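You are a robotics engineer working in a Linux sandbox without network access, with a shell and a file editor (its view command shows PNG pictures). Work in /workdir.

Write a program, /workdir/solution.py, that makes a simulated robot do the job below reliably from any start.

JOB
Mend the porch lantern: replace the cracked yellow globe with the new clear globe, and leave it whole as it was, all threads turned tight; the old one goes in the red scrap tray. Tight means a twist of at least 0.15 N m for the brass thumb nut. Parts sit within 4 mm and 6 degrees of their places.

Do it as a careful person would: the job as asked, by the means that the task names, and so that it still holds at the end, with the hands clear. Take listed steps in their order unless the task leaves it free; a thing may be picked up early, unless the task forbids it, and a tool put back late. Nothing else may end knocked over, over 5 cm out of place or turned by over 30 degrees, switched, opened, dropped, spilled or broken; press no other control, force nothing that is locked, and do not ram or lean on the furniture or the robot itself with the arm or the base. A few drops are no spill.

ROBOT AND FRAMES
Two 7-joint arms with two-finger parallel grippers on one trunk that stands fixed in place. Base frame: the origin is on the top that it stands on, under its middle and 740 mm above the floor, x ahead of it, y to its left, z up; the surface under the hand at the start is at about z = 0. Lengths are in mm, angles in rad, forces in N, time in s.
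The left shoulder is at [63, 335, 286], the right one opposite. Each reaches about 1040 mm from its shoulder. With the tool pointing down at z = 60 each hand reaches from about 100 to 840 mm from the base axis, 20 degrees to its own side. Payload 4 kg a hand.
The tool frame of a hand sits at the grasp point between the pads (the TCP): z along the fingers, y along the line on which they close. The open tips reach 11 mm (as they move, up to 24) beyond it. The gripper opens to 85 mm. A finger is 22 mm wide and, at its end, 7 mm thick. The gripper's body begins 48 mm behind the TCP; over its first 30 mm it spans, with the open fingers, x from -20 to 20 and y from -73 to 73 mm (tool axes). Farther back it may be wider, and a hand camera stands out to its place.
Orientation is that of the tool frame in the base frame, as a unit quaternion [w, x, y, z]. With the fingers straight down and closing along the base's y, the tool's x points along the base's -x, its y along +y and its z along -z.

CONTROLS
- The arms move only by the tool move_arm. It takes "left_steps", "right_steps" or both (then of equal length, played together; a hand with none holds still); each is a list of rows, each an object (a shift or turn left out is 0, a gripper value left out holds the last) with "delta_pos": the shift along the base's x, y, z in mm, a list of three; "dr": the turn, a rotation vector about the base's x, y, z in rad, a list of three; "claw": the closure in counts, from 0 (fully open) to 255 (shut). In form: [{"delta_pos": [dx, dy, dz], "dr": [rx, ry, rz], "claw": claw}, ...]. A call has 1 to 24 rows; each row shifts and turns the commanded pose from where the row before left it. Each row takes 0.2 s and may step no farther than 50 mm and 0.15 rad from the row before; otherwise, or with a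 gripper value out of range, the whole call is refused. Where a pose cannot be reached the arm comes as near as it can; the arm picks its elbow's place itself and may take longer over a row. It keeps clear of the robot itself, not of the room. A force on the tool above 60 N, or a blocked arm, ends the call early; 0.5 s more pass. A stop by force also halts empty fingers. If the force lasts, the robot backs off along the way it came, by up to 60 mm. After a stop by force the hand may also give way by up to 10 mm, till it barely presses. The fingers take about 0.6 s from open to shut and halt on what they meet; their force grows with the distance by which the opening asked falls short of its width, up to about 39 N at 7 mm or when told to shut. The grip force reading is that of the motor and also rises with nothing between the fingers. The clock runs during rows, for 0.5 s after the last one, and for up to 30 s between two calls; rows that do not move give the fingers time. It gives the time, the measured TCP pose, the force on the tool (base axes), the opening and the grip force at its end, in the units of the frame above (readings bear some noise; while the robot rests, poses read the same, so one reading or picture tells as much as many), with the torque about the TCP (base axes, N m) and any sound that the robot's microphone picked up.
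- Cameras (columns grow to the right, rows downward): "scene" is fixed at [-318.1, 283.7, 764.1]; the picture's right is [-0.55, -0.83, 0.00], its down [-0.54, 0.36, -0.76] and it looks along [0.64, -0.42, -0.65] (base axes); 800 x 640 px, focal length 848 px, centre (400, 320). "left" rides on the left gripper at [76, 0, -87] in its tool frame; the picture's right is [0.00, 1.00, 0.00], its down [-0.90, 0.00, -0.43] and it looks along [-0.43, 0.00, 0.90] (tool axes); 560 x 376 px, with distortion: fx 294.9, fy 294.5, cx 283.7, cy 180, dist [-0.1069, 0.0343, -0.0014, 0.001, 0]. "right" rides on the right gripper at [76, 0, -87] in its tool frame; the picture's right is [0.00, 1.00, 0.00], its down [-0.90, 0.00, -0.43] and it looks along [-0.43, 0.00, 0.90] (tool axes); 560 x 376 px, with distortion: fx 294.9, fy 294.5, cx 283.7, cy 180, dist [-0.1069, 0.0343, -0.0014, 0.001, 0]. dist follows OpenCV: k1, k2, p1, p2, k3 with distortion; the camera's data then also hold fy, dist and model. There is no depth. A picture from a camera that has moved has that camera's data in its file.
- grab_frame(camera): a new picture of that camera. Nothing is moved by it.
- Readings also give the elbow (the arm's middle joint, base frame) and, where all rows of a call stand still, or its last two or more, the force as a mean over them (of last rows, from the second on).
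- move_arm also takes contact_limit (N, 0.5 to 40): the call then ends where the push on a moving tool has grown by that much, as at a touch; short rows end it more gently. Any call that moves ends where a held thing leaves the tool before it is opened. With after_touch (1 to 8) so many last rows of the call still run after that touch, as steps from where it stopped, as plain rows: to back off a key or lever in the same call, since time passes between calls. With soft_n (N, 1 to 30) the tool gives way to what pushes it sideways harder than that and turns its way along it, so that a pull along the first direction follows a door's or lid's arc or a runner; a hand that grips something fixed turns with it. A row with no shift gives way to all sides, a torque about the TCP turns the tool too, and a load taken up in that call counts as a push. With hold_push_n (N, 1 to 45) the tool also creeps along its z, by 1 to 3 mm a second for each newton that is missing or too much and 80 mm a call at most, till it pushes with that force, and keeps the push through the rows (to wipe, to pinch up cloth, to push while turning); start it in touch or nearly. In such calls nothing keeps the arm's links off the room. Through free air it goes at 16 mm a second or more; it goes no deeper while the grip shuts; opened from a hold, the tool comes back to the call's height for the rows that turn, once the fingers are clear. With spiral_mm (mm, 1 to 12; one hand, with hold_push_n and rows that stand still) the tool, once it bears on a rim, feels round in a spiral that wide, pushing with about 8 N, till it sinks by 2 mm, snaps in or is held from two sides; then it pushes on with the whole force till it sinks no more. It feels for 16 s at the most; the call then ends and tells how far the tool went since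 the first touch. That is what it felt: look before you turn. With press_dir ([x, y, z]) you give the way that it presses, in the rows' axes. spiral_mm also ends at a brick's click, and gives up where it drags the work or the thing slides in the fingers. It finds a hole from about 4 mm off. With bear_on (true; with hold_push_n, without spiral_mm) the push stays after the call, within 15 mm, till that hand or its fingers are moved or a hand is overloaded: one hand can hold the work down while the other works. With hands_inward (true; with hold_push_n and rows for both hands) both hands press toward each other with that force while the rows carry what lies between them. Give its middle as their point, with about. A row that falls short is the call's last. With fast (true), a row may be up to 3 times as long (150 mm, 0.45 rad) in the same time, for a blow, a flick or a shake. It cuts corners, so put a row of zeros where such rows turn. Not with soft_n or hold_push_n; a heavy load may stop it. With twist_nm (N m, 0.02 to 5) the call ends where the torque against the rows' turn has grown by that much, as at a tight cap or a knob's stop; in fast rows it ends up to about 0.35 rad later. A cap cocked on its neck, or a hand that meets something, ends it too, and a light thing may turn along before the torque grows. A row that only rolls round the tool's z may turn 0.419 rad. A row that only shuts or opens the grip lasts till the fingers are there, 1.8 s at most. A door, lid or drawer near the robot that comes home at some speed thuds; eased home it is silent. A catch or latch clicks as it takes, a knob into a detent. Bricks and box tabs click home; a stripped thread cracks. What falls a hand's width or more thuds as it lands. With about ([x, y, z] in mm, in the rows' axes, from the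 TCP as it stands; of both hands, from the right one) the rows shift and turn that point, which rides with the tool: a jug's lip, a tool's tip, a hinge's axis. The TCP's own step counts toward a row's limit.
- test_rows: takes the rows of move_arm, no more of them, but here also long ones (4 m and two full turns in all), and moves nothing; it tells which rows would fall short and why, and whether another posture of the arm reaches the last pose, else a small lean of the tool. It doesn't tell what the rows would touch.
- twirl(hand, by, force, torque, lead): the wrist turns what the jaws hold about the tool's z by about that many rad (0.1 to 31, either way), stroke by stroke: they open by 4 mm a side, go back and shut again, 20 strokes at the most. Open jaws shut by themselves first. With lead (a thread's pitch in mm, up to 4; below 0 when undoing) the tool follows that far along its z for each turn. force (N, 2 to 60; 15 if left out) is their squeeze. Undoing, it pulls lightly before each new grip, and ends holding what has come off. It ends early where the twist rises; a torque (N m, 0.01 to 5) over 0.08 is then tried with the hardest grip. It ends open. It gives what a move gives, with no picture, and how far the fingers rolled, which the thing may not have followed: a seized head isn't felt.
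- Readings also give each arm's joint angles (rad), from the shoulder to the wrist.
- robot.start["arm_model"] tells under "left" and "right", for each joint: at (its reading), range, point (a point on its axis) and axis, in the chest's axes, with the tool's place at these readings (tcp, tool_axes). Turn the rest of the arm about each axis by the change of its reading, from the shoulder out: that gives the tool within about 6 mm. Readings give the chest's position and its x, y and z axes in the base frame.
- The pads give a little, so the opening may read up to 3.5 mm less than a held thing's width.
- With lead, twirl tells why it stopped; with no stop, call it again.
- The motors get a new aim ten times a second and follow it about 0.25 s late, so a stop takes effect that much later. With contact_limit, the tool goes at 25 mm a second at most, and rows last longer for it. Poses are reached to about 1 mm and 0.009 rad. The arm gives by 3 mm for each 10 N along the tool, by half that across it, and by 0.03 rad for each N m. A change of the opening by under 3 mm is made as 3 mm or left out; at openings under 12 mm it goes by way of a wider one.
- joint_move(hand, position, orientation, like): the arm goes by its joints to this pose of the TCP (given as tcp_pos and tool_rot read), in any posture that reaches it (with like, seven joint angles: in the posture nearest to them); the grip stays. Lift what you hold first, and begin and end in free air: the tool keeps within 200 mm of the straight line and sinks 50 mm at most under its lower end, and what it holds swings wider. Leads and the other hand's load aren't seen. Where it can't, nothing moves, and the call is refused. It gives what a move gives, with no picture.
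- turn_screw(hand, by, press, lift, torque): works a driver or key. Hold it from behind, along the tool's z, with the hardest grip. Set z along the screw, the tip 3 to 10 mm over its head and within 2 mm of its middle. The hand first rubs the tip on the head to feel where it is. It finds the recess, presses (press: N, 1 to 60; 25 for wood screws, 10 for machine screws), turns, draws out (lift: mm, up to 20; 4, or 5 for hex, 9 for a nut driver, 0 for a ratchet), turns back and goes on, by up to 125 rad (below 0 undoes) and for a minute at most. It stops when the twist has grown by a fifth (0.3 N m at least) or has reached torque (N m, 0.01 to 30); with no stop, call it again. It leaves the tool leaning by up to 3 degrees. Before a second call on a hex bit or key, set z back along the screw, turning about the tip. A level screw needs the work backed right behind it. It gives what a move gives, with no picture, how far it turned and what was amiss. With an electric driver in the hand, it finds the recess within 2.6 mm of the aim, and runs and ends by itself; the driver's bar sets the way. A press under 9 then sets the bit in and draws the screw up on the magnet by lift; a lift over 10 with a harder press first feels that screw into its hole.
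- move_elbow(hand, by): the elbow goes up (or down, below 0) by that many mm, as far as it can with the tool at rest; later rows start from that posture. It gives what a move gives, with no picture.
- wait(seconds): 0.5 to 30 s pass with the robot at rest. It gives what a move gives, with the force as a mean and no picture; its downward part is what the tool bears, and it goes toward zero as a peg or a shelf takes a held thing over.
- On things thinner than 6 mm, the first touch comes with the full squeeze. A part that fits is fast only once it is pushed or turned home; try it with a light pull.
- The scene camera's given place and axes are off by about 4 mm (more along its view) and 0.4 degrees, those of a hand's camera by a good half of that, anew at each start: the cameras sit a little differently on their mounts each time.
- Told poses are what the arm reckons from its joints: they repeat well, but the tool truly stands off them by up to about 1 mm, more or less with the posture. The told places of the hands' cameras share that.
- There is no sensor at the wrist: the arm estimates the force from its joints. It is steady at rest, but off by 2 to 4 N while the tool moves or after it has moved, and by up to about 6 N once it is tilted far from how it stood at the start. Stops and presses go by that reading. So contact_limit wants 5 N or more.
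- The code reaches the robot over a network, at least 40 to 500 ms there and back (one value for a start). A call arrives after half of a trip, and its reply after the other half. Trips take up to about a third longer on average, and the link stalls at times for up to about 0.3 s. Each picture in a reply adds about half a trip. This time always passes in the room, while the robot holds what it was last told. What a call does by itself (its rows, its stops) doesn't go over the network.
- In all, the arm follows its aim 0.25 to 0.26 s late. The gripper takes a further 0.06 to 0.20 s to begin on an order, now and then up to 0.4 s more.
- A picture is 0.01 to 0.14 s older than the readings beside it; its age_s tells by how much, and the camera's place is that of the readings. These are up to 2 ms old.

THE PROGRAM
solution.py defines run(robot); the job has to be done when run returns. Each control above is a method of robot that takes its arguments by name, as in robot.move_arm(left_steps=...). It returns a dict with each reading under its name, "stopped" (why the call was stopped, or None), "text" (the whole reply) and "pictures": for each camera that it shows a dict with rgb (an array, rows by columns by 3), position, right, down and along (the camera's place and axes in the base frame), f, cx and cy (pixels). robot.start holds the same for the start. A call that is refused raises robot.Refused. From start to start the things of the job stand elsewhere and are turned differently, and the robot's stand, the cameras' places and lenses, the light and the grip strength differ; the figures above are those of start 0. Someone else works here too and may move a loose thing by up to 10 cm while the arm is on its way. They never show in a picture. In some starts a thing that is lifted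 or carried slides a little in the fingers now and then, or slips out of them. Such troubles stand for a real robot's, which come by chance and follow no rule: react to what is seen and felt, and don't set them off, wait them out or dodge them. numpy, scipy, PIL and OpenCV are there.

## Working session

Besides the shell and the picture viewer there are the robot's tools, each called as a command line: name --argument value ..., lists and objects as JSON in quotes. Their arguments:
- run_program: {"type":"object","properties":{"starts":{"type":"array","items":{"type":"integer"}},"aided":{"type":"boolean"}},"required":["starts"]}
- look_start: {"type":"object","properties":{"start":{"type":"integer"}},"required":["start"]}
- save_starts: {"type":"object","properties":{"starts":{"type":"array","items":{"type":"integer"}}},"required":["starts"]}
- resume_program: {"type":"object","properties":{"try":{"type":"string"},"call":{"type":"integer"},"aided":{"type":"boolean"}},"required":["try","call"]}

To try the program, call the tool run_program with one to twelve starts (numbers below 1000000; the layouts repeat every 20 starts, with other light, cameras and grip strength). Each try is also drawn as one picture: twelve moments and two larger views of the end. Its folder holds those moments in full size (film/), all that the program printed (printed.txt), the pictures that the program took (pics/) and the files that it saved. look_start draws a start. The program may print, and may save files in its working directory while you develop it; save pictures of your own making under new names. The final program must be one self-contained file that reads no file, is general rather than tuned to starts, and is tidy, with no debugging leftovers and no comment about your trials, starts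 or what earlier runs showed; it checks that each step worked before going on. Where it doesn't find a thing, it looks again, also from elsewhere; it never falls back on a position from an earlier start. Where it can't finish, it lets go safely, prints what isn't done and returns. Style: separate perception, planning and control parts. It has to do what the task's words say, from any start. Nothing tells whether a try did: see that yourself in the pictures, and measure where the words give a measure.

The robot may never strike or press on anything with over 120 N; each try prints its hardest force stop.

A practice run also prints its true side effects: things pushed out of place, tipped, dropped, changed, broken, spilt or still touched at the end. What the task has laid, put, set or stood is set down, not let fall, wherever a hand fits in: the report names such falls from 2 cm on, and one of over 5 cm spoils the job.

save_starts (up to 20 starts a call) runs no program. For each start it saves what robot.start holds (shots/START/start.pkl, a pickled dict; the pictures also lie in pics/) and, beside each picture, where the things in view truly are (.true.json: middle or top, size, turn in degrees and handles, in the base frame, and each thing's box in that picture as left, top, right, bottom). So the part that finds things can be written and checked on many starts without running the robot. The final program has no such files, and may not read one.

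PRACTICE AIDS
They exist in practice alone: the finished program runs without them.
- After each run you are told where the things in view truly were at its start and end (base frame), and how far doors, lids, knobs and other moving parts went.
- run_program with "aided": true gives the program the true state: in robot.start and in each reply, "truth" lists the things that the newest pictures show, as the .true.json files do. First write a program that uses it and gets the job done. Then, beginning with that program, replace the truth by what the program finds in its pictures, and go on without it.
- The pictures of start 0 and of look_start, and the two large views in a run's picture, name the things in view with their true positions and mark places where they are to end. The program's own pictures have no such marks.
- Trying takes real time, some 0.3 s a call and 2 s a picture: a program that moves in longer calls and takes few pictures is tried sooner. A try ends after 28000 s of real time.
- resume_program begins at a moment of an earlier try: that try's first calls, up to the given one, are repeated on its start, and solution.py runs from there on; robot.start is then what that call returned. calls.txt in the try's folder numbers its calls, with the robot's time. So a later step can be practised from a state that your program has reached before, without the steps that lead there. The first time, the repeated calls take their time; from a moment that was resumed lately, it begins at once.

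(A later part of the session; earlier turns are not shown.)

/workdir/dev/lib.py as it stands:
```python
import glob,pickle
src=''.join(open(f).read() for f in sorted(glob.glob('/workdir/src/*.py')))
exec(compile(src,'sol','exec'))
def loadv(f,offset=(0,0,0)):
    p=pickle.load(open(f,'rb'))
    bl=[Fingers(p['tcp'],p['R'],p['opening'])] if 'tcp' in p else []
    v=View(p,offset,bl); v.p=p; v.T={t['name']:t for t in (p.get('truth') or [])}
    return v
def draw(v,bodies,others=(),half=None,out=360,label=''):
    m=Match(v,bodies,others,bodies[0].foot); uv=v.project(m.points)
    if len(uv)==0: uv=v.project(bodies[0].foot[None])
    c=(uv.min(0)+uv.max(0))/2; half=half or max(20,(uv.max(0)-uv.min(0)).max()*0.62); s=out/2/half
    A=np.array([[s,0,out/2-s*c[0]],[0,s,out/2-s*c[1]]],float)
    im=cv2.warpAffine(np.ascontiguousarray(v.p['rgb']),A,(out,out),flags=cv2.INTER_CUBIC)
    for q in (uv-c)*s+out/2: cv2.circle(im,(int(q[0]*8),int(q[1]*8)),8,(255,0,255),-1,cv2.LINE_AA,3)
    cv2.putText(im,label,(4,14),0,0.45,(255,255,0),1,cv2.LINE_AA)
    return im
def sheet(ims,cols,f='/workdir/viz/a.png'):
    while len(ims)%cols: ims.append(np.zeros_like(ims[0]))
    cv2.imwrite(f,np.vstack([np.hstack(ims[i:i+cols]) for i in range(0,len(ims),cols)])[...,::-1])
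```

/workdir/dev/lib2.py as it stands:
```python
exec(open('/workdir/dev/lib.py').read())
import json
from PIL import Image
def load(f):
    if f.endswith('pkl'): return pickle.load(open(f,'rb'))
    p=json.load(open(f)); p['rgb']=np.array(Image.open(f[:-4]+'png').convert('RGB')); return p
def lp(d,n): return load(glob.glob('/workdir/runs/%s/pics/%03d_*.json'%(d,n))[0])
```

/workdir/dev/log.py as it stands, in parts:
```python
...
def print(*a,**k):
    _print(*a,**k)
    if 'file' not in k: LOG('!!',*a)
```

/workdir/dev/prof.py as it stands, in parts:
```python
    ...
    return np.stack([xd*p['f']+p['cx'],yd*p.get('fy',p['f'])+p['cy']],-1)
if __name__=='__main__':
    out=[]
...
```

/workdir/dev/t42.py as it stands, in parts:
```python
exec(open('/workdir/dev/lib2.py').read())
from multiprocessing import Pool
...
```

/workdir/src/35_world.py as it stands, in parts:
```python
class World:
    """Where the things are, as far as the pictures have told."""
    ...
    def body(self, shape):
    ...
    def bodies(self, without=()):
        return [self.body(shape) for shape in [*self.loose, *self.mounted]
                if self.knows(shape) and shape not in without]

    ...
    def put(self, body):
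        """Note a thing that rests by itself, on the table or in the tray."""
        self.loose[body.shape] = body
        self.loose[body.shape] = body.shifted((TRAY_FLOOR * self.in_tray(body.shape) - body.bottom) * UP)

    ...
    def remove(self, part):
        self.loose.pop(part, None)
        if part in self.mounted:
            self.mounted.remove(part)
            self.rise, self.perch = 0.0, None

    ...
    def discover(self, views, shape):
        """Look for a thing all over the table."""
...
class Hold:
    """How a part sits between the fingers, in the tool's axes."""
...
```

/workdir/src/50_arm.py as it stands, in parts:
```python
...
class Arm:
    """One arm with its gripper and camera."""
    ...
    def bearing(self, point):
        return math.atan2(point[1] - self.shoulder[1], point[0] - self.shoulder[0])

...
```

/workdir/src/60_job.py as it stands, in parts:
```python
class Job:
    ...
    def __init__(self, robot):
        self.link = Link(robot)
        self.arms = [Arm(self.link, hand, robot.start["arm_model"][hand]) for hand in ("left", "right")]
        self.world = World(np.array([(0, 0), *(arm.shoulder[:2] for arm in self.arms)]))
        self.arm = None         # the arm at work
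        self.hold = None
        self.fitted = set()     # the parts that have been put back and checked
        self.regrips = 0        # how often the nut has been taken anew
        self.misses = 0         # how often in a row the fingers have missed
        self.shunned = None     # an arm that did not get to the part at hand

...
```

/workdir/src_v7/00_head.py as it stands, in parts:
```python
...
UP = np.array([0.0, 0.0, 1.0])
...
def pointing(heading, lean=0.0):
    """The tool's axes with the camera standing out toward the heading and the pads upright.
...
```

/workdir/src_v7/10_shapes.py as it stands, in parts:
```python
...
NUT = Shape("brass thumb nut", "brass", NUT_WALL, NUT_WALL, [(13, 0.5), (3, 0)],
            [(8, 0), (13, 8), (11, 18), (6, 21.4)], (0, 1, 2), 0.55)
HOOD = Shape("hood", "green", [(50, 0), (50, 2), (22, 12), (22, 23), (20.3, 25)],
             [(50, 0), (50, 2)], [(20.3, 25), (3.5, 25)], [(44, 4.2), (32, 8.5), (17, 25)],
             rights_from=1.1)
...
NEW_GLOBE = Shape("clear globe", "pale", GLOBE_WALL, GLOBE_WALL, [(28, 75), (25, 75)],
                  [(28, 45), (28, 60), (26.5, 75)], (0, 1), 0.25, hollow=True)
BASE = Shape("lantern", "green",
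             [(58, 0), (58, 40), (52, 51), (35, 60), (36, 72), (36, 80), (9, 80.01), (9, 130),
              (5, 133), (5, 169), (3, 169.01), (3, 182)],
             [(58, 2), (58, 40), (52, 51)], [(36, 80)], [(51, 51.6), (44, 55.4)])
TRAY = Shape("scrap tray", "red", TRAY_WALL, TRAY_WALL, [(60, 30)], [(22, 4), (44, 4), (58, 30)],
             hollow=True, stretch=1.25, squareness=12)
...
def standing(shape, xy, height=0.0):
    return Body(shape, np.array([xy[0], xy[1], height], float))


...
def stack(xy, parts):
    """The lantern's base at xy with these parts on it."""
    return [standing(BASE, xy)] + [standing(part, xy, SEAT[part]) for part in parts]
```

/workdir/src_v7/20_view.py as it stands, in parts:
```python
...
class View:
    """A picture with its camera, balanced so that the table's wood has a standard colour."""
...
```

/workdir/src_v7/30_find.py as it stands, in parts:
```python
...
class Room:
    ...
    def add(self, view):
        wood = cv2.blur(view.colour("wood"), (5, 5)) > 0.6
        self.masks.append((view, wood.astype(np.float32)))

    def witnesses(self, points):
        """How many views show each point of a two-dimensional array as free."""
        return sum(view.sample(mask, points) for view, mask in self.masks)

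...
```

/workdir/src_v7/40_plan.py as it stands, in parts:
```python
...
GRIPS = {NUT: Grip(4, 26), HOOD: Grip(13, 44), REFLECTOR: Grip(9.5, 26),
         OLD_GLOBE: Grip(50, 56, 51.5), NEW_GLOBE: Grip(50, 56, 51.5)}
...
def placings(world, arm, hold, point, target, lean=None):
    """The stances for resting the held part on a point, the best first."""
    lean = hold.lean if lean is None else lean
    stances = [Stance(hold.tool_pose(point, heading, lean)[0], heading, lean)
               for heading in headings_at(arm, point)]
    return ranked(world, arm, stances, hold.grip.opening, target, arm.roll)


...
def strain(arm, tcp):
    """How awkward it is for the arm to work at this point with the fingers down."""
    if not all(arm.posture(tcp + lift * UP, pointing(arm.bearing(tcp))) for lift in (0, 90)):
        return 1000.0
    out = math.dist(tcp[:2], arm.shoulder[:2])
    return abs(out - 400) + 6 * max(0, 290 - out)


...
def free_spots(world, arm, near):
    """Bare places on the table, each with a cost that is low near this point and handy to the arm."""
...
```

run_program --starts '[148,149,150,151,152,153,154,155,156,157,158,159]'

```text
start 148: the program ran to its end; ended at 649 s after 301 calls; force stops 0; side effects: none; picture: runs/030_start148/film.png
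truly, at the start (base frame, mm): lantern base middle [372.0, -41.0, 91.0], turned -122.0 degrees; clear globe middle [181.0, -29.0, 38.0], turned -53.0 degrees; lantern hood middle [374.0, -39.0, 161.0], turned -122.0 degrees; brass thumb nut middle [374.0, -39.0, 184.0], turned -122.0 degrees; cracked yellow globe middle [374.0, -39.0, 110.0], turned -122.0 degrees; scrap top [290.0, 155.0, 4.0], turned -90.0 degrees; red scrap tray middle [290.0, 155.0, 15.0], turned -90.0 degrees; lantern leaflet middle [613.0, -47.0, 133.0], turned -93.0 degrees
truly, at the end (base frame, mm): lantern base middle [371.0, -39.0, 91.0], turned -122.0 degrees; clear globe middle [372.0, -37.0, 110.0], turned 22.0 degrees; lantern reflector middle [372.0, -37.0, 151.0], turned -7.0 degrees; lantern hood middle [373.0, -37.0, 160.0], turned -12.0 degrees; brass thumb nut middle [373.0, -37.0, 184.0], turned 162.0 degrees; cracked yellow globe middle [288.0, 155.0, 42.0], turned 144.0 degrees; scrap top [290.0, 155.0, 4.0], turned -90.0 degrees
Trying again: the right hand was stopped (stopped in row 3 (right hand): the held thing left the tool; the commanded pose is now the measured one).
The lantern is mended.

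start 149: the program ran to its end; ended at 745 s after 310 calls; force stops 0; side effects: none; picture: runs/030_start149/film.png
truly, at the start (base frame, mm): lantern base middle [174.0, -66.0, 91.0], turned -98.0 degrees; clear globe middle [136.0, -197.0, 38.0], turned -179.0 degrees; lantern hood middle [174.0, -63.0, 161.0], turned -98.0 degrees; brass thumb nut middle [174.0, -63.0, 184.0], turned -98.0 degrees; cracked yellow globe middle [174.0, -63.0, 110.0], turned -98.0 degrees; scrap top [240.0, 105.0, 4.0], turned -90.0 degrees; lantern leaflet middle [491.0, -60.0, 133.0], turned -83.0 degrees
truly, at the end (base frame, mm): lantern base middle [175.0, -66.0, 91.0], turned -97.0 degrees; clear globe middle [176.0, -64.0, 110.0], turned 147.0 degrees; lantern hood middle [175.0, -64.0, 160.0], turned -68.0 degrees; brass thumb nut middle [175.0, -63.0, 184.0], turned -175.0 degrees; cracked yellow globe middle [241.0, 105.0, 42.0], turned -61.0 degrees; scrap top [240.0, 105.0, 4.0], turned -90.0 degrees
The lantern is mended.

start 150: the program ran to its end; ended at 637 s after 328 calls; force stops 0; side effects: none; picture: runs/030_start150/film.png
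truly, at the start (base frame, mm): lantern base middle [270.0, -26.0, 91.0], turned -69.0 degrees; clear globe middle [136.0, -93.0, 38.0], turned -130.0 degrees; lantern hood middle [268.0, -23.0, 161.0], turned -69.0 degrees; brass thumb nut middle [268.0, -23.0, 184.0], turned -69.0 degrees; cracked yellow globe middle [268.0, -23.0, 110.0], turned -69.0 degrees; scrap top [290.0, 155.0, 4.0], turned -90.0 degrees; lantern leaflet middle [568.0, -16.0, 133.0], turned -83.0 degrees; red scrap tray middle [290.0, 155.0, 15.0], turned -90.0 degrees
truly, at the end (base frame, mm): lantern base middle [270.0, -27.0, 91.0], turned -69.0 degrees; clear globe middle [270.0, -24.0, 110.0], turned -95.0 degrees; lantern hood middle [269.0, -24.0, 160.0], turned -68.0 degrees; brass thumb nut middle [269.0, -24.0, 184.0], turned 160.0 degrees; cracked yellow globe middle [291.0, 154.0, 42.0], turned 26.0 degrees; scrap top [290.0, 155.0, 4.0], turned -90.0 degrees
The lantern is mended.

start 151: the program ran to its end; ended at 726 s after 295 calls; force stops 0; side effects: none; picture: runs/030_start151/film.png
truly, at the start (base frame, mm): lantern base middle [228.0, -73.0, 91.0], turned -82.0 degrees; clear globe middle [141.0, -193.0, 38.0], turned 9.0 degrees; lantern hood middle [227.0, -70.0, 161.0], turned -82.0 degrees; brass thumb nut middle [227.0, -70.0, 184.0], turned -82.0 degrees; cracked yellow globe middle [227.0, -70.0, 110.0], turned -82.0 degrees; scrap top [240.0, 155.0, 4.0], turned -90.0 degrees; lantern leaflet middle [550.0, -20.0, 133.0], turned -107.0 degrees; red scrap tray middle [240.0, 155.0, 15.0], turned -90.0 degrees
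truly, at the end (base frame, mm): lantern base middle [228.0, -75.0, 91.0], turned -82.0 degrees; clear globe middle [227.0, -72.0, 110.0], turned 22.0 degrees; lantern hood middle [228.0, -72.0, 160.0], turned -53.0 degrees; brass thumb nut middle [228.0, -72.0, 184.0], turned 154.0 degrees; cracked yellow globe middle [240.0, 154.0, 42.0], turned 46.0 degrees; scrap top [240.0, 155.0, 4.0], turned -90.0 degrees
The lantern is mended.

start 152: the program ran to its end; ended at 652 s after 300 calls; force stops 0; side effects: none; picture: runs/030_start152/film.png
truly, at the start (base frame, mm): lantern base middle [328.0, -169.0, 91.0], turned -85.0 degrees; clear globe middle [158.0, -1.0, 38.0], turned 47.0 degrees; lantern hood middle [328.0, -166.0, 161.0], turned -85.0 degrees; brass thumb nut middle [328.0, -166.0, 184.0], turned -85.0 degrees; cracked yellow globe middle [328.0, -166.0, 110.0], turned -85.0 degrees; scrap top [290.0, 105.0, 4.0], turned -90.0 degrees; lantern leaflet middle [595.0, -64.0, 133.0], turned -97.0 degrees; red scrap tray middle [290.0, 105.0, 15.0], turned -90.0 degrees
truly, at the end (base frame, mm): lantern base middle [328.0, -167.0, 91.0], turned -85.0 degrees; clear globe middle [328.0, -164.0, 110.0], turned -35.0 degrees; lantern hood middle [328.0, -164.0, 160.0], turned -43.0 degrees; brass thumb nut middle [328.0, -164.0, 184.0], turned -159.0 degrees; cracked yellow globe middle [289.0, 105.0, 42.0], turned -98.0 degrees; scrap top [290.0, 105.0, 4.0], turned -90.0 degrees
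Trying again: the fingers did not close on the clear globe.
The lantern is mended.

start 153: the program ran to its end; ended at 713 s after 314 calls; force stops 0; side effects: none; picture: runs/030_start153/film.png
truly, at the start (base frame, mm): lantern base middle [184.0, -35.0, 91.0], turned -48.0 degrees; clear globe middle [348.0, -81.0, 38.0], turned -133.0 degrees; lantern hood middle [182.0, -33.0, 161.0], turned -48.0 degrees; brass thumb nut middle [182.0, -33.0, 184.0], turned -48.0 degrees; cracked yellow globe middle [182.0, -33.0, 110.0], turned -48.0 degrees; scrap top [290.0, 205.0, 4.0], turned -90.0 degrees; lantern leaflet middle [547.0, -78.0, 133.0], turned -88.0 degrees; red scrap tray middle [290.0, 205.0, 15.0], turned -90.0 degrees
truly, at the end (base frame, mm): lantern base middle [184.0, -37.0, 91.0], turned -48.0 degrees; clear globe middle [182.0, -36.0, 110.0], turned -163.0 degrees; lantern hood middle [182.0, -35.0, 160.0], turned -8.0 degrees; brass thumb nut middle [182.0, -35.0, 184.0], turned -152.0 degrees; cracked yellow globe middle [290.0, 206.0, 42.0], turned 52.0 degrees; scrap top [290.0, 205.0, 4.0], turned -90.0 degrees
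Trying again: the left hand was stopped (stopped in row 5 (left hand): the held thing left the tool; the commanded pose is now the measured one).
The lantern is mended.

start 154: the program ran to its end; ended at 1021 s after 414 calls; force stops 0; side effects: none; picture: runs/030_start154/film.png
truly, at the start (base frame, mm): lantern base middle [143.0, -5.0, 91.0], turned -87.0 degrees; clear globe middle [319.0, -53.0, 38.0], turned 82.0 degrees; lantern hood middle [142.0, -2.0, 161.0], turned -87.0 degrees; brass thumb nut middle [142.0, -2.0, 184.0], turned -87.0 degrees; scrap top [190.0, 205.0, 4.0], turned -90.0 degrees; lantern leaflet middle [484.0, 94.0, 133.0], turned -86.0 degrees; red scrap tray middle [190.0, 205.0, 15.0], turned -90.0 degrees
truly, at the end (base frame, mm): lantern base middle [144.0, -7.0, 91.0], turned -89.0 degrees; clear globe middle [144.0, -5.0, 110.0], turned -47.0 degrees; lantern hood middle [145.0, -4.0, 160.0], turned 13.0 degrees; brass thumb nut middle [144.0, -4.0, 184.0], turned -123.0 degrees; cracked yellow globe middle [190.0, 206.0, 42.0], turned -72.0 degrees; scrap top [190.0, 205.0, 4.0], turned -90.0 degrees
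Trying again: the left hand was stopped (stopped in row 3 (left hand): the held thing left the tool; the commanded pose is now the measured one).
Trying again: the left hand was stopped (stopped (left hand): the held thing left the tool; the commanded pose is now the measured one).
Trying again: the left hand was stopped (stopped in row 6 (left hand): the held thing left the tool; the commanded pose is now the measured one).
The lantern is mended.

start 155: the program ran to its end; ended at 688 s after 329 calls; force stops 0; side effects: none; picture: runs/030_start155/film.png
truly, at the start (base frame, mm): lantern base middle [219.0, -9.0, 91.0], turned -81.0 degrees; clear globe middle [211.0, -146.0, 38.0], turned -86.0 degrees; lantern hood middle [219.0, -6.0, 161.0], turned -81.0 degrees; brass thumb nut middle [219.0, -6.0, 184.0], turned -81.0 degrees; scrap top [290.0, 155.0, 4.0], turned -90.0 degrees; lantern leaflet middle [588.0, -70.0, 133.0], turned -72.0 degrees; red scrap tray middle [290.0, 155.0, 15.0], turned -90.0 degrees
truly, at the end (base frame, mm): lantern base middle [220.0, -10.0, 91.0], turned -80.0 degrees; clear globe middle [220.0, -7.0, 110.0], turned -91.0 degrees; lantern hood middle [219.0, -7.0, 160.0], turned -44.0 degrees; brass thumb nut middle [220.0, -7.0, 184.0], turned -149.0 degrees; cracked yellow globe middle [292.0, 155.0, 42.0], turned -24.0 degrees; scrap top [290.0, 155.0, 4.0], turned -90.0 degrees
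Trying again: the left hand was stopped (stopped in row 11 (left hand): the held thing left the tool; the commanded pose is now the measured one).
Trying again: the brass thumb nut has left the fingers.
The lantern is mended.

start 156: the program ran to its end; ended at 252 s after 80 calls; force stops 0; side effects: lt hood is still touched; picture: runs/030_start156/film.png
truly, at the start (base frame, mm): lantern base middle [188.0, -128.0, 91.0], turned -87.0 degrees; clear globe middle [182.0, -267.0, 38.0], turned -169.0 degrees; lantern hood middle [188.0, -125.0, 161.0], turned -87.0 degrees; brass thumb nut middle [188.0, -125.0, 184.0], turned -87.0 degrees; cracked yellow globe middle [188.0, -125.0, 110.0], turned -87.0 degrees; scrap top [190.0, 55.0, 4.0], turned -90.0 degrees; lantern leaflet middle [441.0, -17.0, 133.0], turned -76.0 degrees
truly, at the end (base frame, mm): lantern base middle [188.0, -128.0, 91.0], turned -87.0 degrees; clear globe middle [182.0, -267.0, 38.0], turned -169.0 degrees; lantern reflector middle [188.0, -125.0, 151.0], turned -87.0 degrees; lantern hood middle [280.0, 470.0, 453.0], turned 16.0 degrees; brass thumb nut middle [368.0, -224.0, 11.0], turned -70.0 degrees; cracked yellow globe middle [188.0, -125.0, 110.0], turned -87.0 degrees; scrap top [190.0, 55.0, 4.0], turned -90.0 degrees
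Trying again: there is no free place on the table.
Also, there is no free place on the table.
Trying again: there is no free place on the table.
Also, there is no free place on the table.
Trying again: there is no free place on the table.
Also, there is no free place on the table.
Trying again: there is no free place on the table.
Also, there is no free place on the table.
Trying again: there is no free place on the table.
Also, there is no free place on the table.
Trying again: there is no free place on the table.
Also, there is no free place on the table.
Trying again: there is no free place on the table.
Also, there is no free place on the table.
Trying again: there is no free place on the table.
Also, there is no free place on the table.
Trying again: there is no free place on the table.
Also, there is no free place on the table.
Trying again: there is no free place on the table.
Also, there is no free place on the table.
Trying again: there is no free place on the table.
Also, there is no free place on the table.
Trying again: there is no free place on the table.
Also, there is no free place on the table.
Stopped: the hood could not be brought to its place. Not done: take off the hood; take off the reflector; put the cracked globe in the scrap tray; put on the clear globe; put the reflector back; put the hood back; screw the thumb nut tight.
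While standing down, there is no free place on the table.

start 157: the program ran to its end; ended at 758 s after 379 calls; force stops 0; side effects: none; picture: runs/030_start157/film.png
truly, at the start (base frame, mm): lantern base middle [234.0, 26.0, 91.0], turned -101.0 degrees; clear globe middle [88.0, -192.0, 38.0], turned -59.0 degrees; lantern hood middle [235.0, 29.0, 161.0], turned -101.0 degrees; brass thumb nut middle [235.0, 29.0, 184.0], turned -101.0 degrees; cracked yellow globe middle [235.0, 29.0, 110.0], turned -101.0 degrees; scrap top [240.0, 205.0, 4.0], turned -90.0 degrees; lantern leaflet middle [422.0, 177.0, 133.0], turned -89.0 degrees; red scrap tray middle [240.0, 205.0, 15.0], turned -90.0 degrees
truly, at the end (base frame, mm): lantern base middle [235.0, 27.0, 91.0], turned -100.0 degrees; clear globe middle [235.0, 31.0, 110.0], turned -162.0 degrees; lantern hood middle [236.0, 31.0, 160.0], turned -137.0 degrees; brass thumb nut middle [236.0, 30.0, 184.0], turned 171.0 degrees; cracked yellow globe middle [240.0, 207.0, 42.0], turned 97.0 degrees; scrap top [240.0, 205.0, 4.0], turned -90.0 degrees
Trying again: the right hand was stopped (stopped (right hand): the held thing left the tool; the commanded pose is now the measured one).
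The lantern is mended.

start 158: the program ran to its end; ended at 656 s after 299 calls; force stops 0; side effects: none; picture: runs/030_start158/film.png
truly, at the start (base frame, mm): lantern base middle [277.0, -30.0, 91.0], turned -117.0 degrees; clear globe middle [320.0, -162.0, 38.0], turned 88.0 degrees; lantern hood middle [278.0, -28.0, 161.0], turned -117.0 degrees; brass thumb nut middle [278.0, -28.0, 184.0], turned -117.0 degrees; cracked yellow globe middle [278.0, -28.0, 110.0], turned -117.0 degrees; scrap top [240.0, 205.0, 4.0], turned -90.0 degrees; lantern leaflet middle [534.0, 82.0, 133.0], turned -77.0 degrees
truly, at the end (base frame, mm): lantern base middle [278.0, -31.0, 91.0], turned -116.0 degrees; clear globe middle [280.0, -28.0, 110.0], turned 108.0 degrees; lantern hood middle [280.0, -28.0, 160.0], turned -88.0 degrees; brass thumb nut middle [280.0, -28.0, 184.0], turned -177.0 degrees; cracked yellow globe middle [241.0, 205.0, 42.0], turned -99.0 degrees; scrap top [240.0, 205.0, 4.0], turned -90.0 degrees
The lantern is mended.

start 159: the program ran to its end; ended at 712 s after 319 calls; force stops 0; side effects: none; picture: runs/030_start159/film.png
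truly, at the start (base frame, mm): lantern base middle [154.0, -14.0, 91.0], turned -100.0 degrees; clear globe middle [323.0, -86.0, 38.0], turned 60.0 degrees; lantern hood middle [155.0, -11.0, 161.0], turned -100.0 degrees; brass thumb nut middle [155.0, -11.0, 184.0], turned -100.0 degrees; scrap top [290.0, 155.0, 4.0], turned -90.0 degrees; lantern leaflet middle [500.0, -129.0, 133.0], turned -88.0 degrees; red scrap tray middle [290.0, 155.0, 15.0], turned -90.0 degrees
truly, at the end (base frame, mm): lantern base middle [155.0, -15.0, 91.0], turned -100.0 degrees; clear globe middle [156.0, -12.0, 110.0], turned 114.0 degrees; lantern hood middle [156.0, -11.0, 160.0], turned -8.0 degrees; brass thumb nut middle [156.0, -12.0, 184.0], turned 142.0 degrees; cracked yellow globe middle [292.0, 156.0, 42.0], turned -6.0 degrees; scrap top [290.0, 155.0, 4.0], turned -90.0 degrees
The lantern is mended.
```

View /workdir/runs/030_start156/film.png

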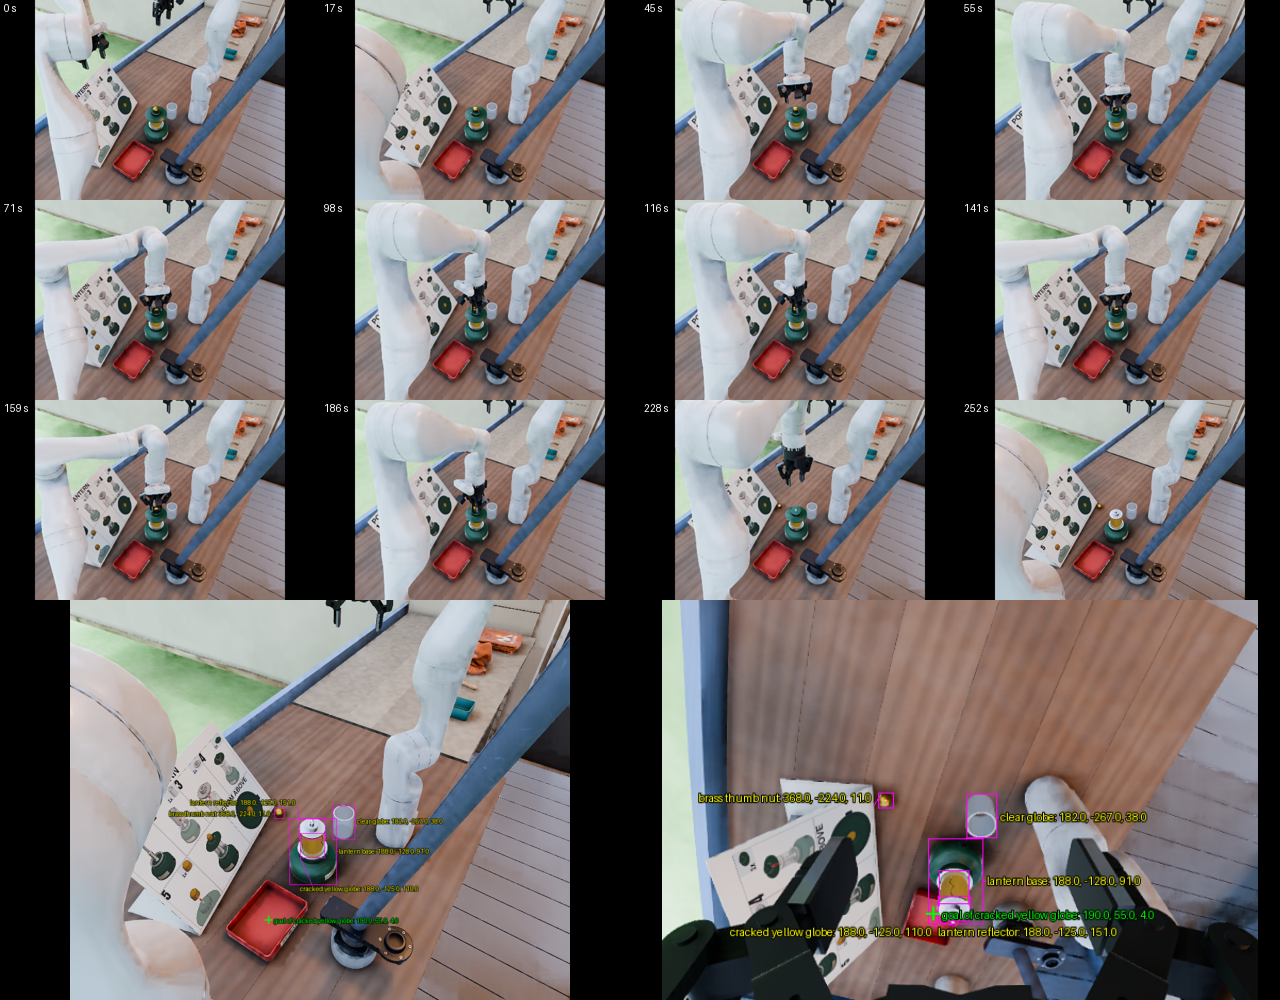

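```bash
cd /workdir; sed -n 45,260p src/40_plan.py; ls runs/030_start156/pics | grep json | tr '\n' ' '
```

```text
    @property
    def axes(self):
        return pointing(self.heading, self.lean)


def hand_points(opening, lean):
    """Points on the hand in the tool's axes, in three shells: its skin and two margins.

    The margins are wider round a wrist that leans out over the table.
    """
    finger = opening / 2 + 11
    skin = [(x * depth, side * y, z) for side in (-1, 1) for x in (-1, 1)
            for depth, y, z in ((10, finger, 18), (10, finger + 6, -5), (14, 70, -30), (20, 73, -50),
                                (20, 73, -75))]
    skin += [(x, side * y, 18) for side in (-1, 1)
             for x, y in ((-10, opening / 2), (0, finger - 5), (10, opening / 2))]
    skin += [(48 * math.cos(a), 48 * math.sin(a), z) for a in np.arange(8) * math.tau / 8
             for z in (-95, -150, -200, -250, -300, -350)]
    skin += [(x, y, z) for x, z in ((70, -62), (100, -75), (100, -115)) for y in (-25, 0, 25)]
    skin = np.array(skin)
    outward = unit(skin * [1, 1, 0]) * (1 + abs(math.sin(lean)) * np.abs(skin[:, 2:]) / 130)
    return np.array([skin + margin * outward for margin in (3, 15, 32)])


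def crowding(world, stance, opening, target):
    """How near the hand would come to things other than the target; infinite if it would touch."""
    points = stance.tcp + hand_points(opening, stance.lean) @ stance.axes.T
    known = np.zeros(points.shape[:2], bool)
    for body in world.bodies([*world.group(target), target]):
        known |= body.blocks(points)
    if known[0].any():
        return math.inf
    # Room that no camera has seen is most likely taken where it stands on more such room.
    columns = points.reshape(-1, 1, 3) * [1, 1, 0] + np.outer(np.linspace(15, 255, 7), UP)
    towering = world.room.unseen(columns).mean(axis=1).reshape(known.shape) ** 4
    counts = np.linalg.norm((points - stance.tcp)[..., :2], axis=-1) > 62
    counts &= points[..., 2] < CLEAR_HEIGHT
    doubtful = (world.room.unseen(points) & counts) + 3.0 * known
    return float(doubtful.sum(axis=1) @ [1.0, 0.3, 0.1] + (towering * counts).sum(axis=1) @ [3, 2.5, 1])


def ranked(world, arm, stances, opening, target, roll):
    """The stances that the arm can take, those first that have room and are near the wrist's roll."""
    fit_ones = [s for s in stances if all(arm.posture(s.tcp + lift * UP, s.axes) for lift in (0, 90))]
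    for stance in fit_ones:
        stance.cost += crowding(world, stance, opening, target)
        stance.cost += 0.7 * abs(wrap(stance.heading - arm.bearing(stance.tcp)) - roll)
        wrist = stance.tcp - arm.wrist * stance.axes[:, 2]
        stance.cost += max(0, arm.shoulder[0] + 30 - wrist[0]) / 10
        stance.cost += max(0, 12 - arm.leeway(stance.tcp, stance.axes))
        stance.cost += 20 * sum(math.dist(stance.tcp, tcp) < 25 for tcp, heading in world.bumps
                                if abs(math.sin(stance.heading - heading)) < 0.4)
    return sorted((s for s in fit_ones if s.cost < 55), key=lambda s: s.cost)


def headings_at(arm, point):
    return arm.bearing(point) + np.arange(-11, 12) * 0.25


def grip_for(body):
    return (FALLEN_GRIPS if body.quarters else GRIPS)[body.shape]


def grasp(body, heading, lean, cost=0.0):
    """The stance that brings the pads to the body's sides."""
    grip = grip_for(body)
    if body.askew:
        return Stance(body.foot + grip.height * body.axis, heading, lean, cost)
    tips = np.array([*body.middle[:2], body.bottom + grip.tips + 11 * abs(math.sin(lean))])
    tips += 1.5 * pointing(heading)[:, 0] * (body.quarters > 0)
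    tcp = tips - tip_reach(grip.width) * pointing(heading, lean)[:, 2]
    return Stance(tcp, heading, lean, cost + (25 if body.quarters else 60) * abs(lean - grip.lean))


def grasps(world, arm, part, roll):
    """The stances for taking a part, the best first.

    One that is not upright is taken along its axis; the nut also across, to move it elsewhere.
    """
    body = world.body(part)
    choices = [(heading, 0) for heading in headings_at(arm, body.middle)]
    if body.quarters == 1 and part.hollow:
        choices = [(body.yaw, 0), (body.yaw + math.pi, 0)]
    elif body.quarters == 1:
        choices = [(body.yaw + k * 0.2, abs(k) if abs(k) < 2 else 22) for k in range(-15, 16)]
    stances = [grasp(body, heading, lean, cost) for heading, cost in choices
               for lean in ([0.0] if part in world.mounted else LEANS)]
    if body.askew:
        stances = [grasp(body, body.yaw, -body.askew), grasp(body, body.yaw + math.pi, body.askew)]
    return ranked(world, arm, stances, grip_for(body).opening, part, roll)


def placings(world, arm, hold, point, target, lean=None):
    """The stances for resting the held part on a point, the best first."""
    lean = hold.lean if lean is None else lean
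    stances = [Stance(hold.tool_pose(point, heading, lean)[0], heading, lean)
               for heading in headings_at(arm, point)]
    return ranked(world, arm, stances, hold.grip.opening, target, arm.roll)


def nearest_upright(hold):
    """The lean that sets the held part down as near to upright as the wrist allows, and its rest."""
    for quarters in hold.shape.rests:
        lean = hold.lean - quarters * QUARTER
        if lean < MOST_LEAN + hold.shape.rights_from:
            return min(lean, MOST_LEAN), quarters
    raise Trouble(f"the {hold.shape.name} cannot be set down as it is held")


def strain(arm, tcp):
    """How awkward it is for the arm to work at this point with the fingers down."""
    if not all(arm.posture(tcp + lift * UP, pointing(arm.bearing(tcp))) for lift in (0, 90)):
        return 1000.0
    out = math.dist(tcp[:2], arm.shoulder[:2])
    return abs(out - 400) + 6 * max(0, 290 - out)


def overhead(arm, point, heading, lean):
    """The pose for travel over a point; leaning less, or drawn aside, where the arm needs that."""
    tcp = np.array([*point[:2], TRAVEL_HEIGHT])
    outward = pointing(arm.bearing(point))[:, 0]
    choices = [(tcp + distance * outward, pointing(heading, share * lean))
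               for distance in sorted(range(-300, 200, 10), key=abs) for share in (1, 0.7, 0.4, 0)]
    return next((pose for pose in choices if arm.posture(*pose)), choices[0])


def free_spots(world, arm, near):
    """Bare places on the table, each with a cost that is low near this point and handy to the arm."""
    marks = np.arange(-480, 481, 20.0)
    spots = np.array([(near[0] + x, near[1] + y, 0.0) for x in marks for y in marks])

    def free_share(rings, witnesses):
        points = np.vstack([standing(HOOD, (0, 0)).ring(r, z, 24)[0] for r, z in rings])
        return (world.room.witnesses(spots[:, None] + points) > witnesses - 0.5).mean(axis=1)

    def distance(xy):
        return np.linalg.norm(spots[:, :2] - xy[:2], axis=1)

    disc, chimney = [(r, 0) for r in (15, 40, 65, 90)], [(100, z) for z in (80, 160, 240)]
    bare = (free_share(disc, 1) + free_share(disc, 2)) / 2
    cost = distance(near) + 3000 * (1 - bare) + 1000 * (1 - free_share(chimney, 1))
    usable = (bare > 0.8) & (spots[:, 0] > arm.shoulder[0]) & (distance(arm.shoulder) > 280)
    usable &= distance(arm.rest_place * [1, -1, 0]) > 260
    for body in world.bodies():
        usable &= body.gap(spots + UP) > (125 if body.shape.height > 40 else 85)
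    for fixture in world.fixtures:
        usable &= distance(fixture) > 180
    cost[usable] += [strain(arm, spot + 20 * UP) / 2 for spot in spots[usable]]
    # The floor may look like the table, so keep to the part that is known to carry things.
    carried = np.vstack([world.fixtures, *(body.foot[:2] for body in world.bodies())])
    beyond = spots[:, :2] - np.clip(spots[:, :2], carried.min(axis=0), carried.max(axis=0))
    cost += np.abs(beyond) @ [8.0, 1.5]
    while usable.any():
        best = np.argmin(np.where(usable, cost, math.inf))
        usable &= distance(spots[best]) > 70
        yield spots[best], cost[best] / 80


def parkings(world, arm, hold):
    """Free spots for the held part, each with its stances, the best first."""
    lean, _ = nearest_upright(hold)
    by_lantern = world.knows(BASE) and abs(lean) < ASLANT
    near = world.body(BASE).foot if by_lantern else arm.shoulder + [340, 0, 0]
    choices = []
    for spot, cost in itertools.islice(free_spots(world, arm, near), 30):
        if stances := placings(world, arm, hold, spot, hold.shape, lean):
            choices.append((cost + stances[0].cost, spot, stances))
    return [(spot, stances) for _, spot, stances in sorted(choices, key=lambda choice: choice[0])]


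000_left.json 000_right.json 000_scene.json 005_scene.json 006_left.json 007_right.json 010_left.json 013_left.json 014_left.json 017_left.json 020_left.json 024_left.json 031_left.json 037_left.json 043_left.json 049_left.json 055_left.json 061_left.json 067_left.json 074_left.json 081_left.json 087_left.json 092_left.json 096_left.json 
```

```bash
cd /workdir && grep -n "class Room" -A95 src/*.py | cut -d- -f3- | cut -c1-130; cut -c1-170 runs/030_start156/calls.txt | tail -32
```

```text
src/30_find.py:81:class Room:
    """Free space: a point is free where a camera sees past it to the table's wood."""

    def __init__(self):
        self.masks = []

    def add(self, view):
        wood = cv2.blur(view.colour("wood"), (5, 5)) > 0.6
        self.masks.append((view, wood.astype(np.float32)))

    def witnesses(self, points):
        """How many views show each point of a two-dimensional array as free."""
        return sum(view.sample(mask, points) for view, mask in self.masks)

    def unseen(self, points):
        return self.witnesses(points) < 0.5


49 175.2 s move_arm
50 176.7 s move_arm
51 185.5 s move_arm
52 187.2 s move_arm
53 188.2 s move_arm
54 188.6 s grab_frame
55 190.1 s move_arm
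56 190.7 s test_rows
57 192.4 s move_arm
58 205.6 s joint_move
59 206.0 s test_rows
60 206.5 s grab_frame
61 209.3 s move_arm
62 211.5 s move_arm
63 212.8 s move_arm
64 214.3 s move_arm
65 215.7 s move_arm
66 216.0 s grab_frame
67 216.9 s test_rows
68 219.8 s move_arm
69 228.1 s joint_move
70 228.4 s grab_frame
71 229.2 s test_rows
72 230.7 s move_arm
73 231.0 s grab_frame
74 232.4 s move_arm
75 234.6 s move_arm
76 236.5 s move_arm
77 238.4 s move_arm
78 244.2 s test_rows
79 245.7 s move_arm
80 251.4 s joint_move
```

```bash
cd /workdir && ls shots | head -30 | tr '\n' ' '; grep -ln "free_spots\|parkings" dev/*.py; cat > dev/t43.py <<'E'
exec(open('/workdir/dev/lib2.py').read())
import types,sys
st=pickle.load(open('/workdir/shots/16/start.pkl','rb'))
link=types.SimpleNamespace(readings=st)
arms=[Arm(link,h,st['arm_model'][h]) for h in ('left','right')]
print([a.shoulder for a in arms],[a.rest_place for a in arms])
d='030_start156'
w=World(np.array([(0,0),*(a.shoulder[:2] for a in arms)]))
views=[View(load('/workdir/runs/%s/pics/%s.json'%(d,n))) for n in ('005_scene','006_left','007_right','000_left','000_right')]
for v in views: w.room.add(v)
for s in (BASE,TRAY,NEW_GLOBE): w.discover(views[:3],s)
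w.remove(NUT); w.put(standing(NUT,(368,-224)))
hood=w.body(HOOD); arm=arms[0]; arm.aim=np.array([188,-125,355.]); arm.aim_axes=pointing(arm.bearing(arm.aim))
hold=Hold(hood,GRIPS[HOOD],hood.foot+GRIPS[HOOD].height*UP,arm.aim_axes); w.remove(HOOD)
for b in w.bodies(): print(b.shape.name,b.foot.round())
if __name__=='__main__':
    for arm in arms:
        print(arm.hand)
        for spot,cost in itertools.islice(free_spots(w,arm,w.body(BASE).foot),30):
            s=placings(w,arm,hold,spot,HOOD,0.0); print(' ',spot[:2].round(),'%.1f'%cost,'strain %.0f'%strain(arm,spot+20*UP),len(s),s and round(s[0].cost,1))
    g=np.stack(np.meshgrid(np.arange(700,-200,-3.),np.arange(700,-800,-3.),[0.],indexing='ij'),-1)[:,:,0]
    wit=w.room.witnesses(g); im=np.dstack([np.clip(wit*60,0,255)]*3).astype(np.uint8)
    ims=[cv2.resize(np.dstack([(m*255).astype(np.uint8)]*3),(500,300)) for v,m in w.room.masks]
    raw=[cv2.resize(load('/workdir/runs/%s/pics/%s.json'%(d,n))['rgb'],(500,300)) for n in ('005_scene','006_left','007_right','000_left','000_right')]
    sheet(raw[:3]+ims[:3]+[im,raw[3],raw[4]],3)
E
python3 dev/t43.py
```

```text
0 1 10 11 12 13 14 15 16 17 18 19 2 3 4 5 6 7 8 9 dev/t22.py
dev/t8.py
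dev/x7.py
[array([ 60. , 330. , 285.6]), array([  60. , -330. ,  285.6])] [array([280. , 470. , 475.6]), array([ 280. , -470. ,  475.6])]
lantern [ 188. -125.    0.]
scrap tray [187.  57.   0.]
clear globe [ 182. -267.    0.]
brass thumb nut [ 368. -224.   -0.]
cracked globe [ 188. -125.   72.]
reflector [ 188. -125.  141.]
left
  [ 468. -285.] 30.6 strain 1000 0 []
  [ 508. -345.] 31.5 strain 1000 0 []
  [ 548. -405.] 36.6 strain 1000 0 []
  [ 548. -485.] 38.7 strain 1000 0 []
  [ 508. -605.] 38.8 strain 1000 0 []
  [ 568. -565.] 45.0 strain 1000 0 []
  [ 608. -445.] 46.6 strain 1000 0 []
  [ 588. -345.] 49.3 strain 1000 0 []
  [ 628. -525.] 54.5 strain 1000 0 []
  [ 648. -385.] 58.7 strain 1000 0 []
  [ 628. -605.] 58.9 strain 1000 0 []
right
  [ 348. -325.] 4.0 strain 125 23 0.3
  [ 348. -405.] 6.1 strain 103 23 0.3
  [ 308. -465.] 8.1 strain 166 23 0.3
  [ 368. -505.] 9.3 strain 46 23 0.3
  [ 408. -365.] 9.5 strain 50 23 0.6
  [ 268. -525.] 10.9 strain 147 23 0.3
  [ 408. -445.] 11.7 strain 34 23 0.3
  [ 328. -565.] 12.9 strain 44 23 2.9
  [ 448. -305.] 17.1 strain 11 23 1.2
  [ 408. -565.] 17.6 strain 20 23 3.4
  [ 468. -405.] 17.6 strain 15 23 1.4
  [ 268. -605.] 18.0 strain 56 23 9.4
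  [ 448. -505.] 19.1 strain 25 23 0.5
  [ 508. -345.] 25.6 strain 48 23 3.4
  [ 508. -465.] 26.2 strain 68 23 3.3
  [ 468. -605.] 27.9 strain 92 23 13.6
  [ 508. -545.] 29.2 strain 97 23 5.7
  [ 548. -405.] 30.9 strain 93 23 7.4
  [ 568. -505.] 37.6 strain 137 19 16.7
  [ 548. -605.] 39.4 strain 160 10 28.4
  [ 608. -445.] 41.4 strain 160 5 37.7
  [ 588. -345.] 43.8 strain 128 4 45.4
  [ 608. -565.] 46.4 strain 196 0 []
  [ 648. -385.] 53.6 strain 190 0 []
  [ 648. -505.] 54.3 strain 213 0 []
```

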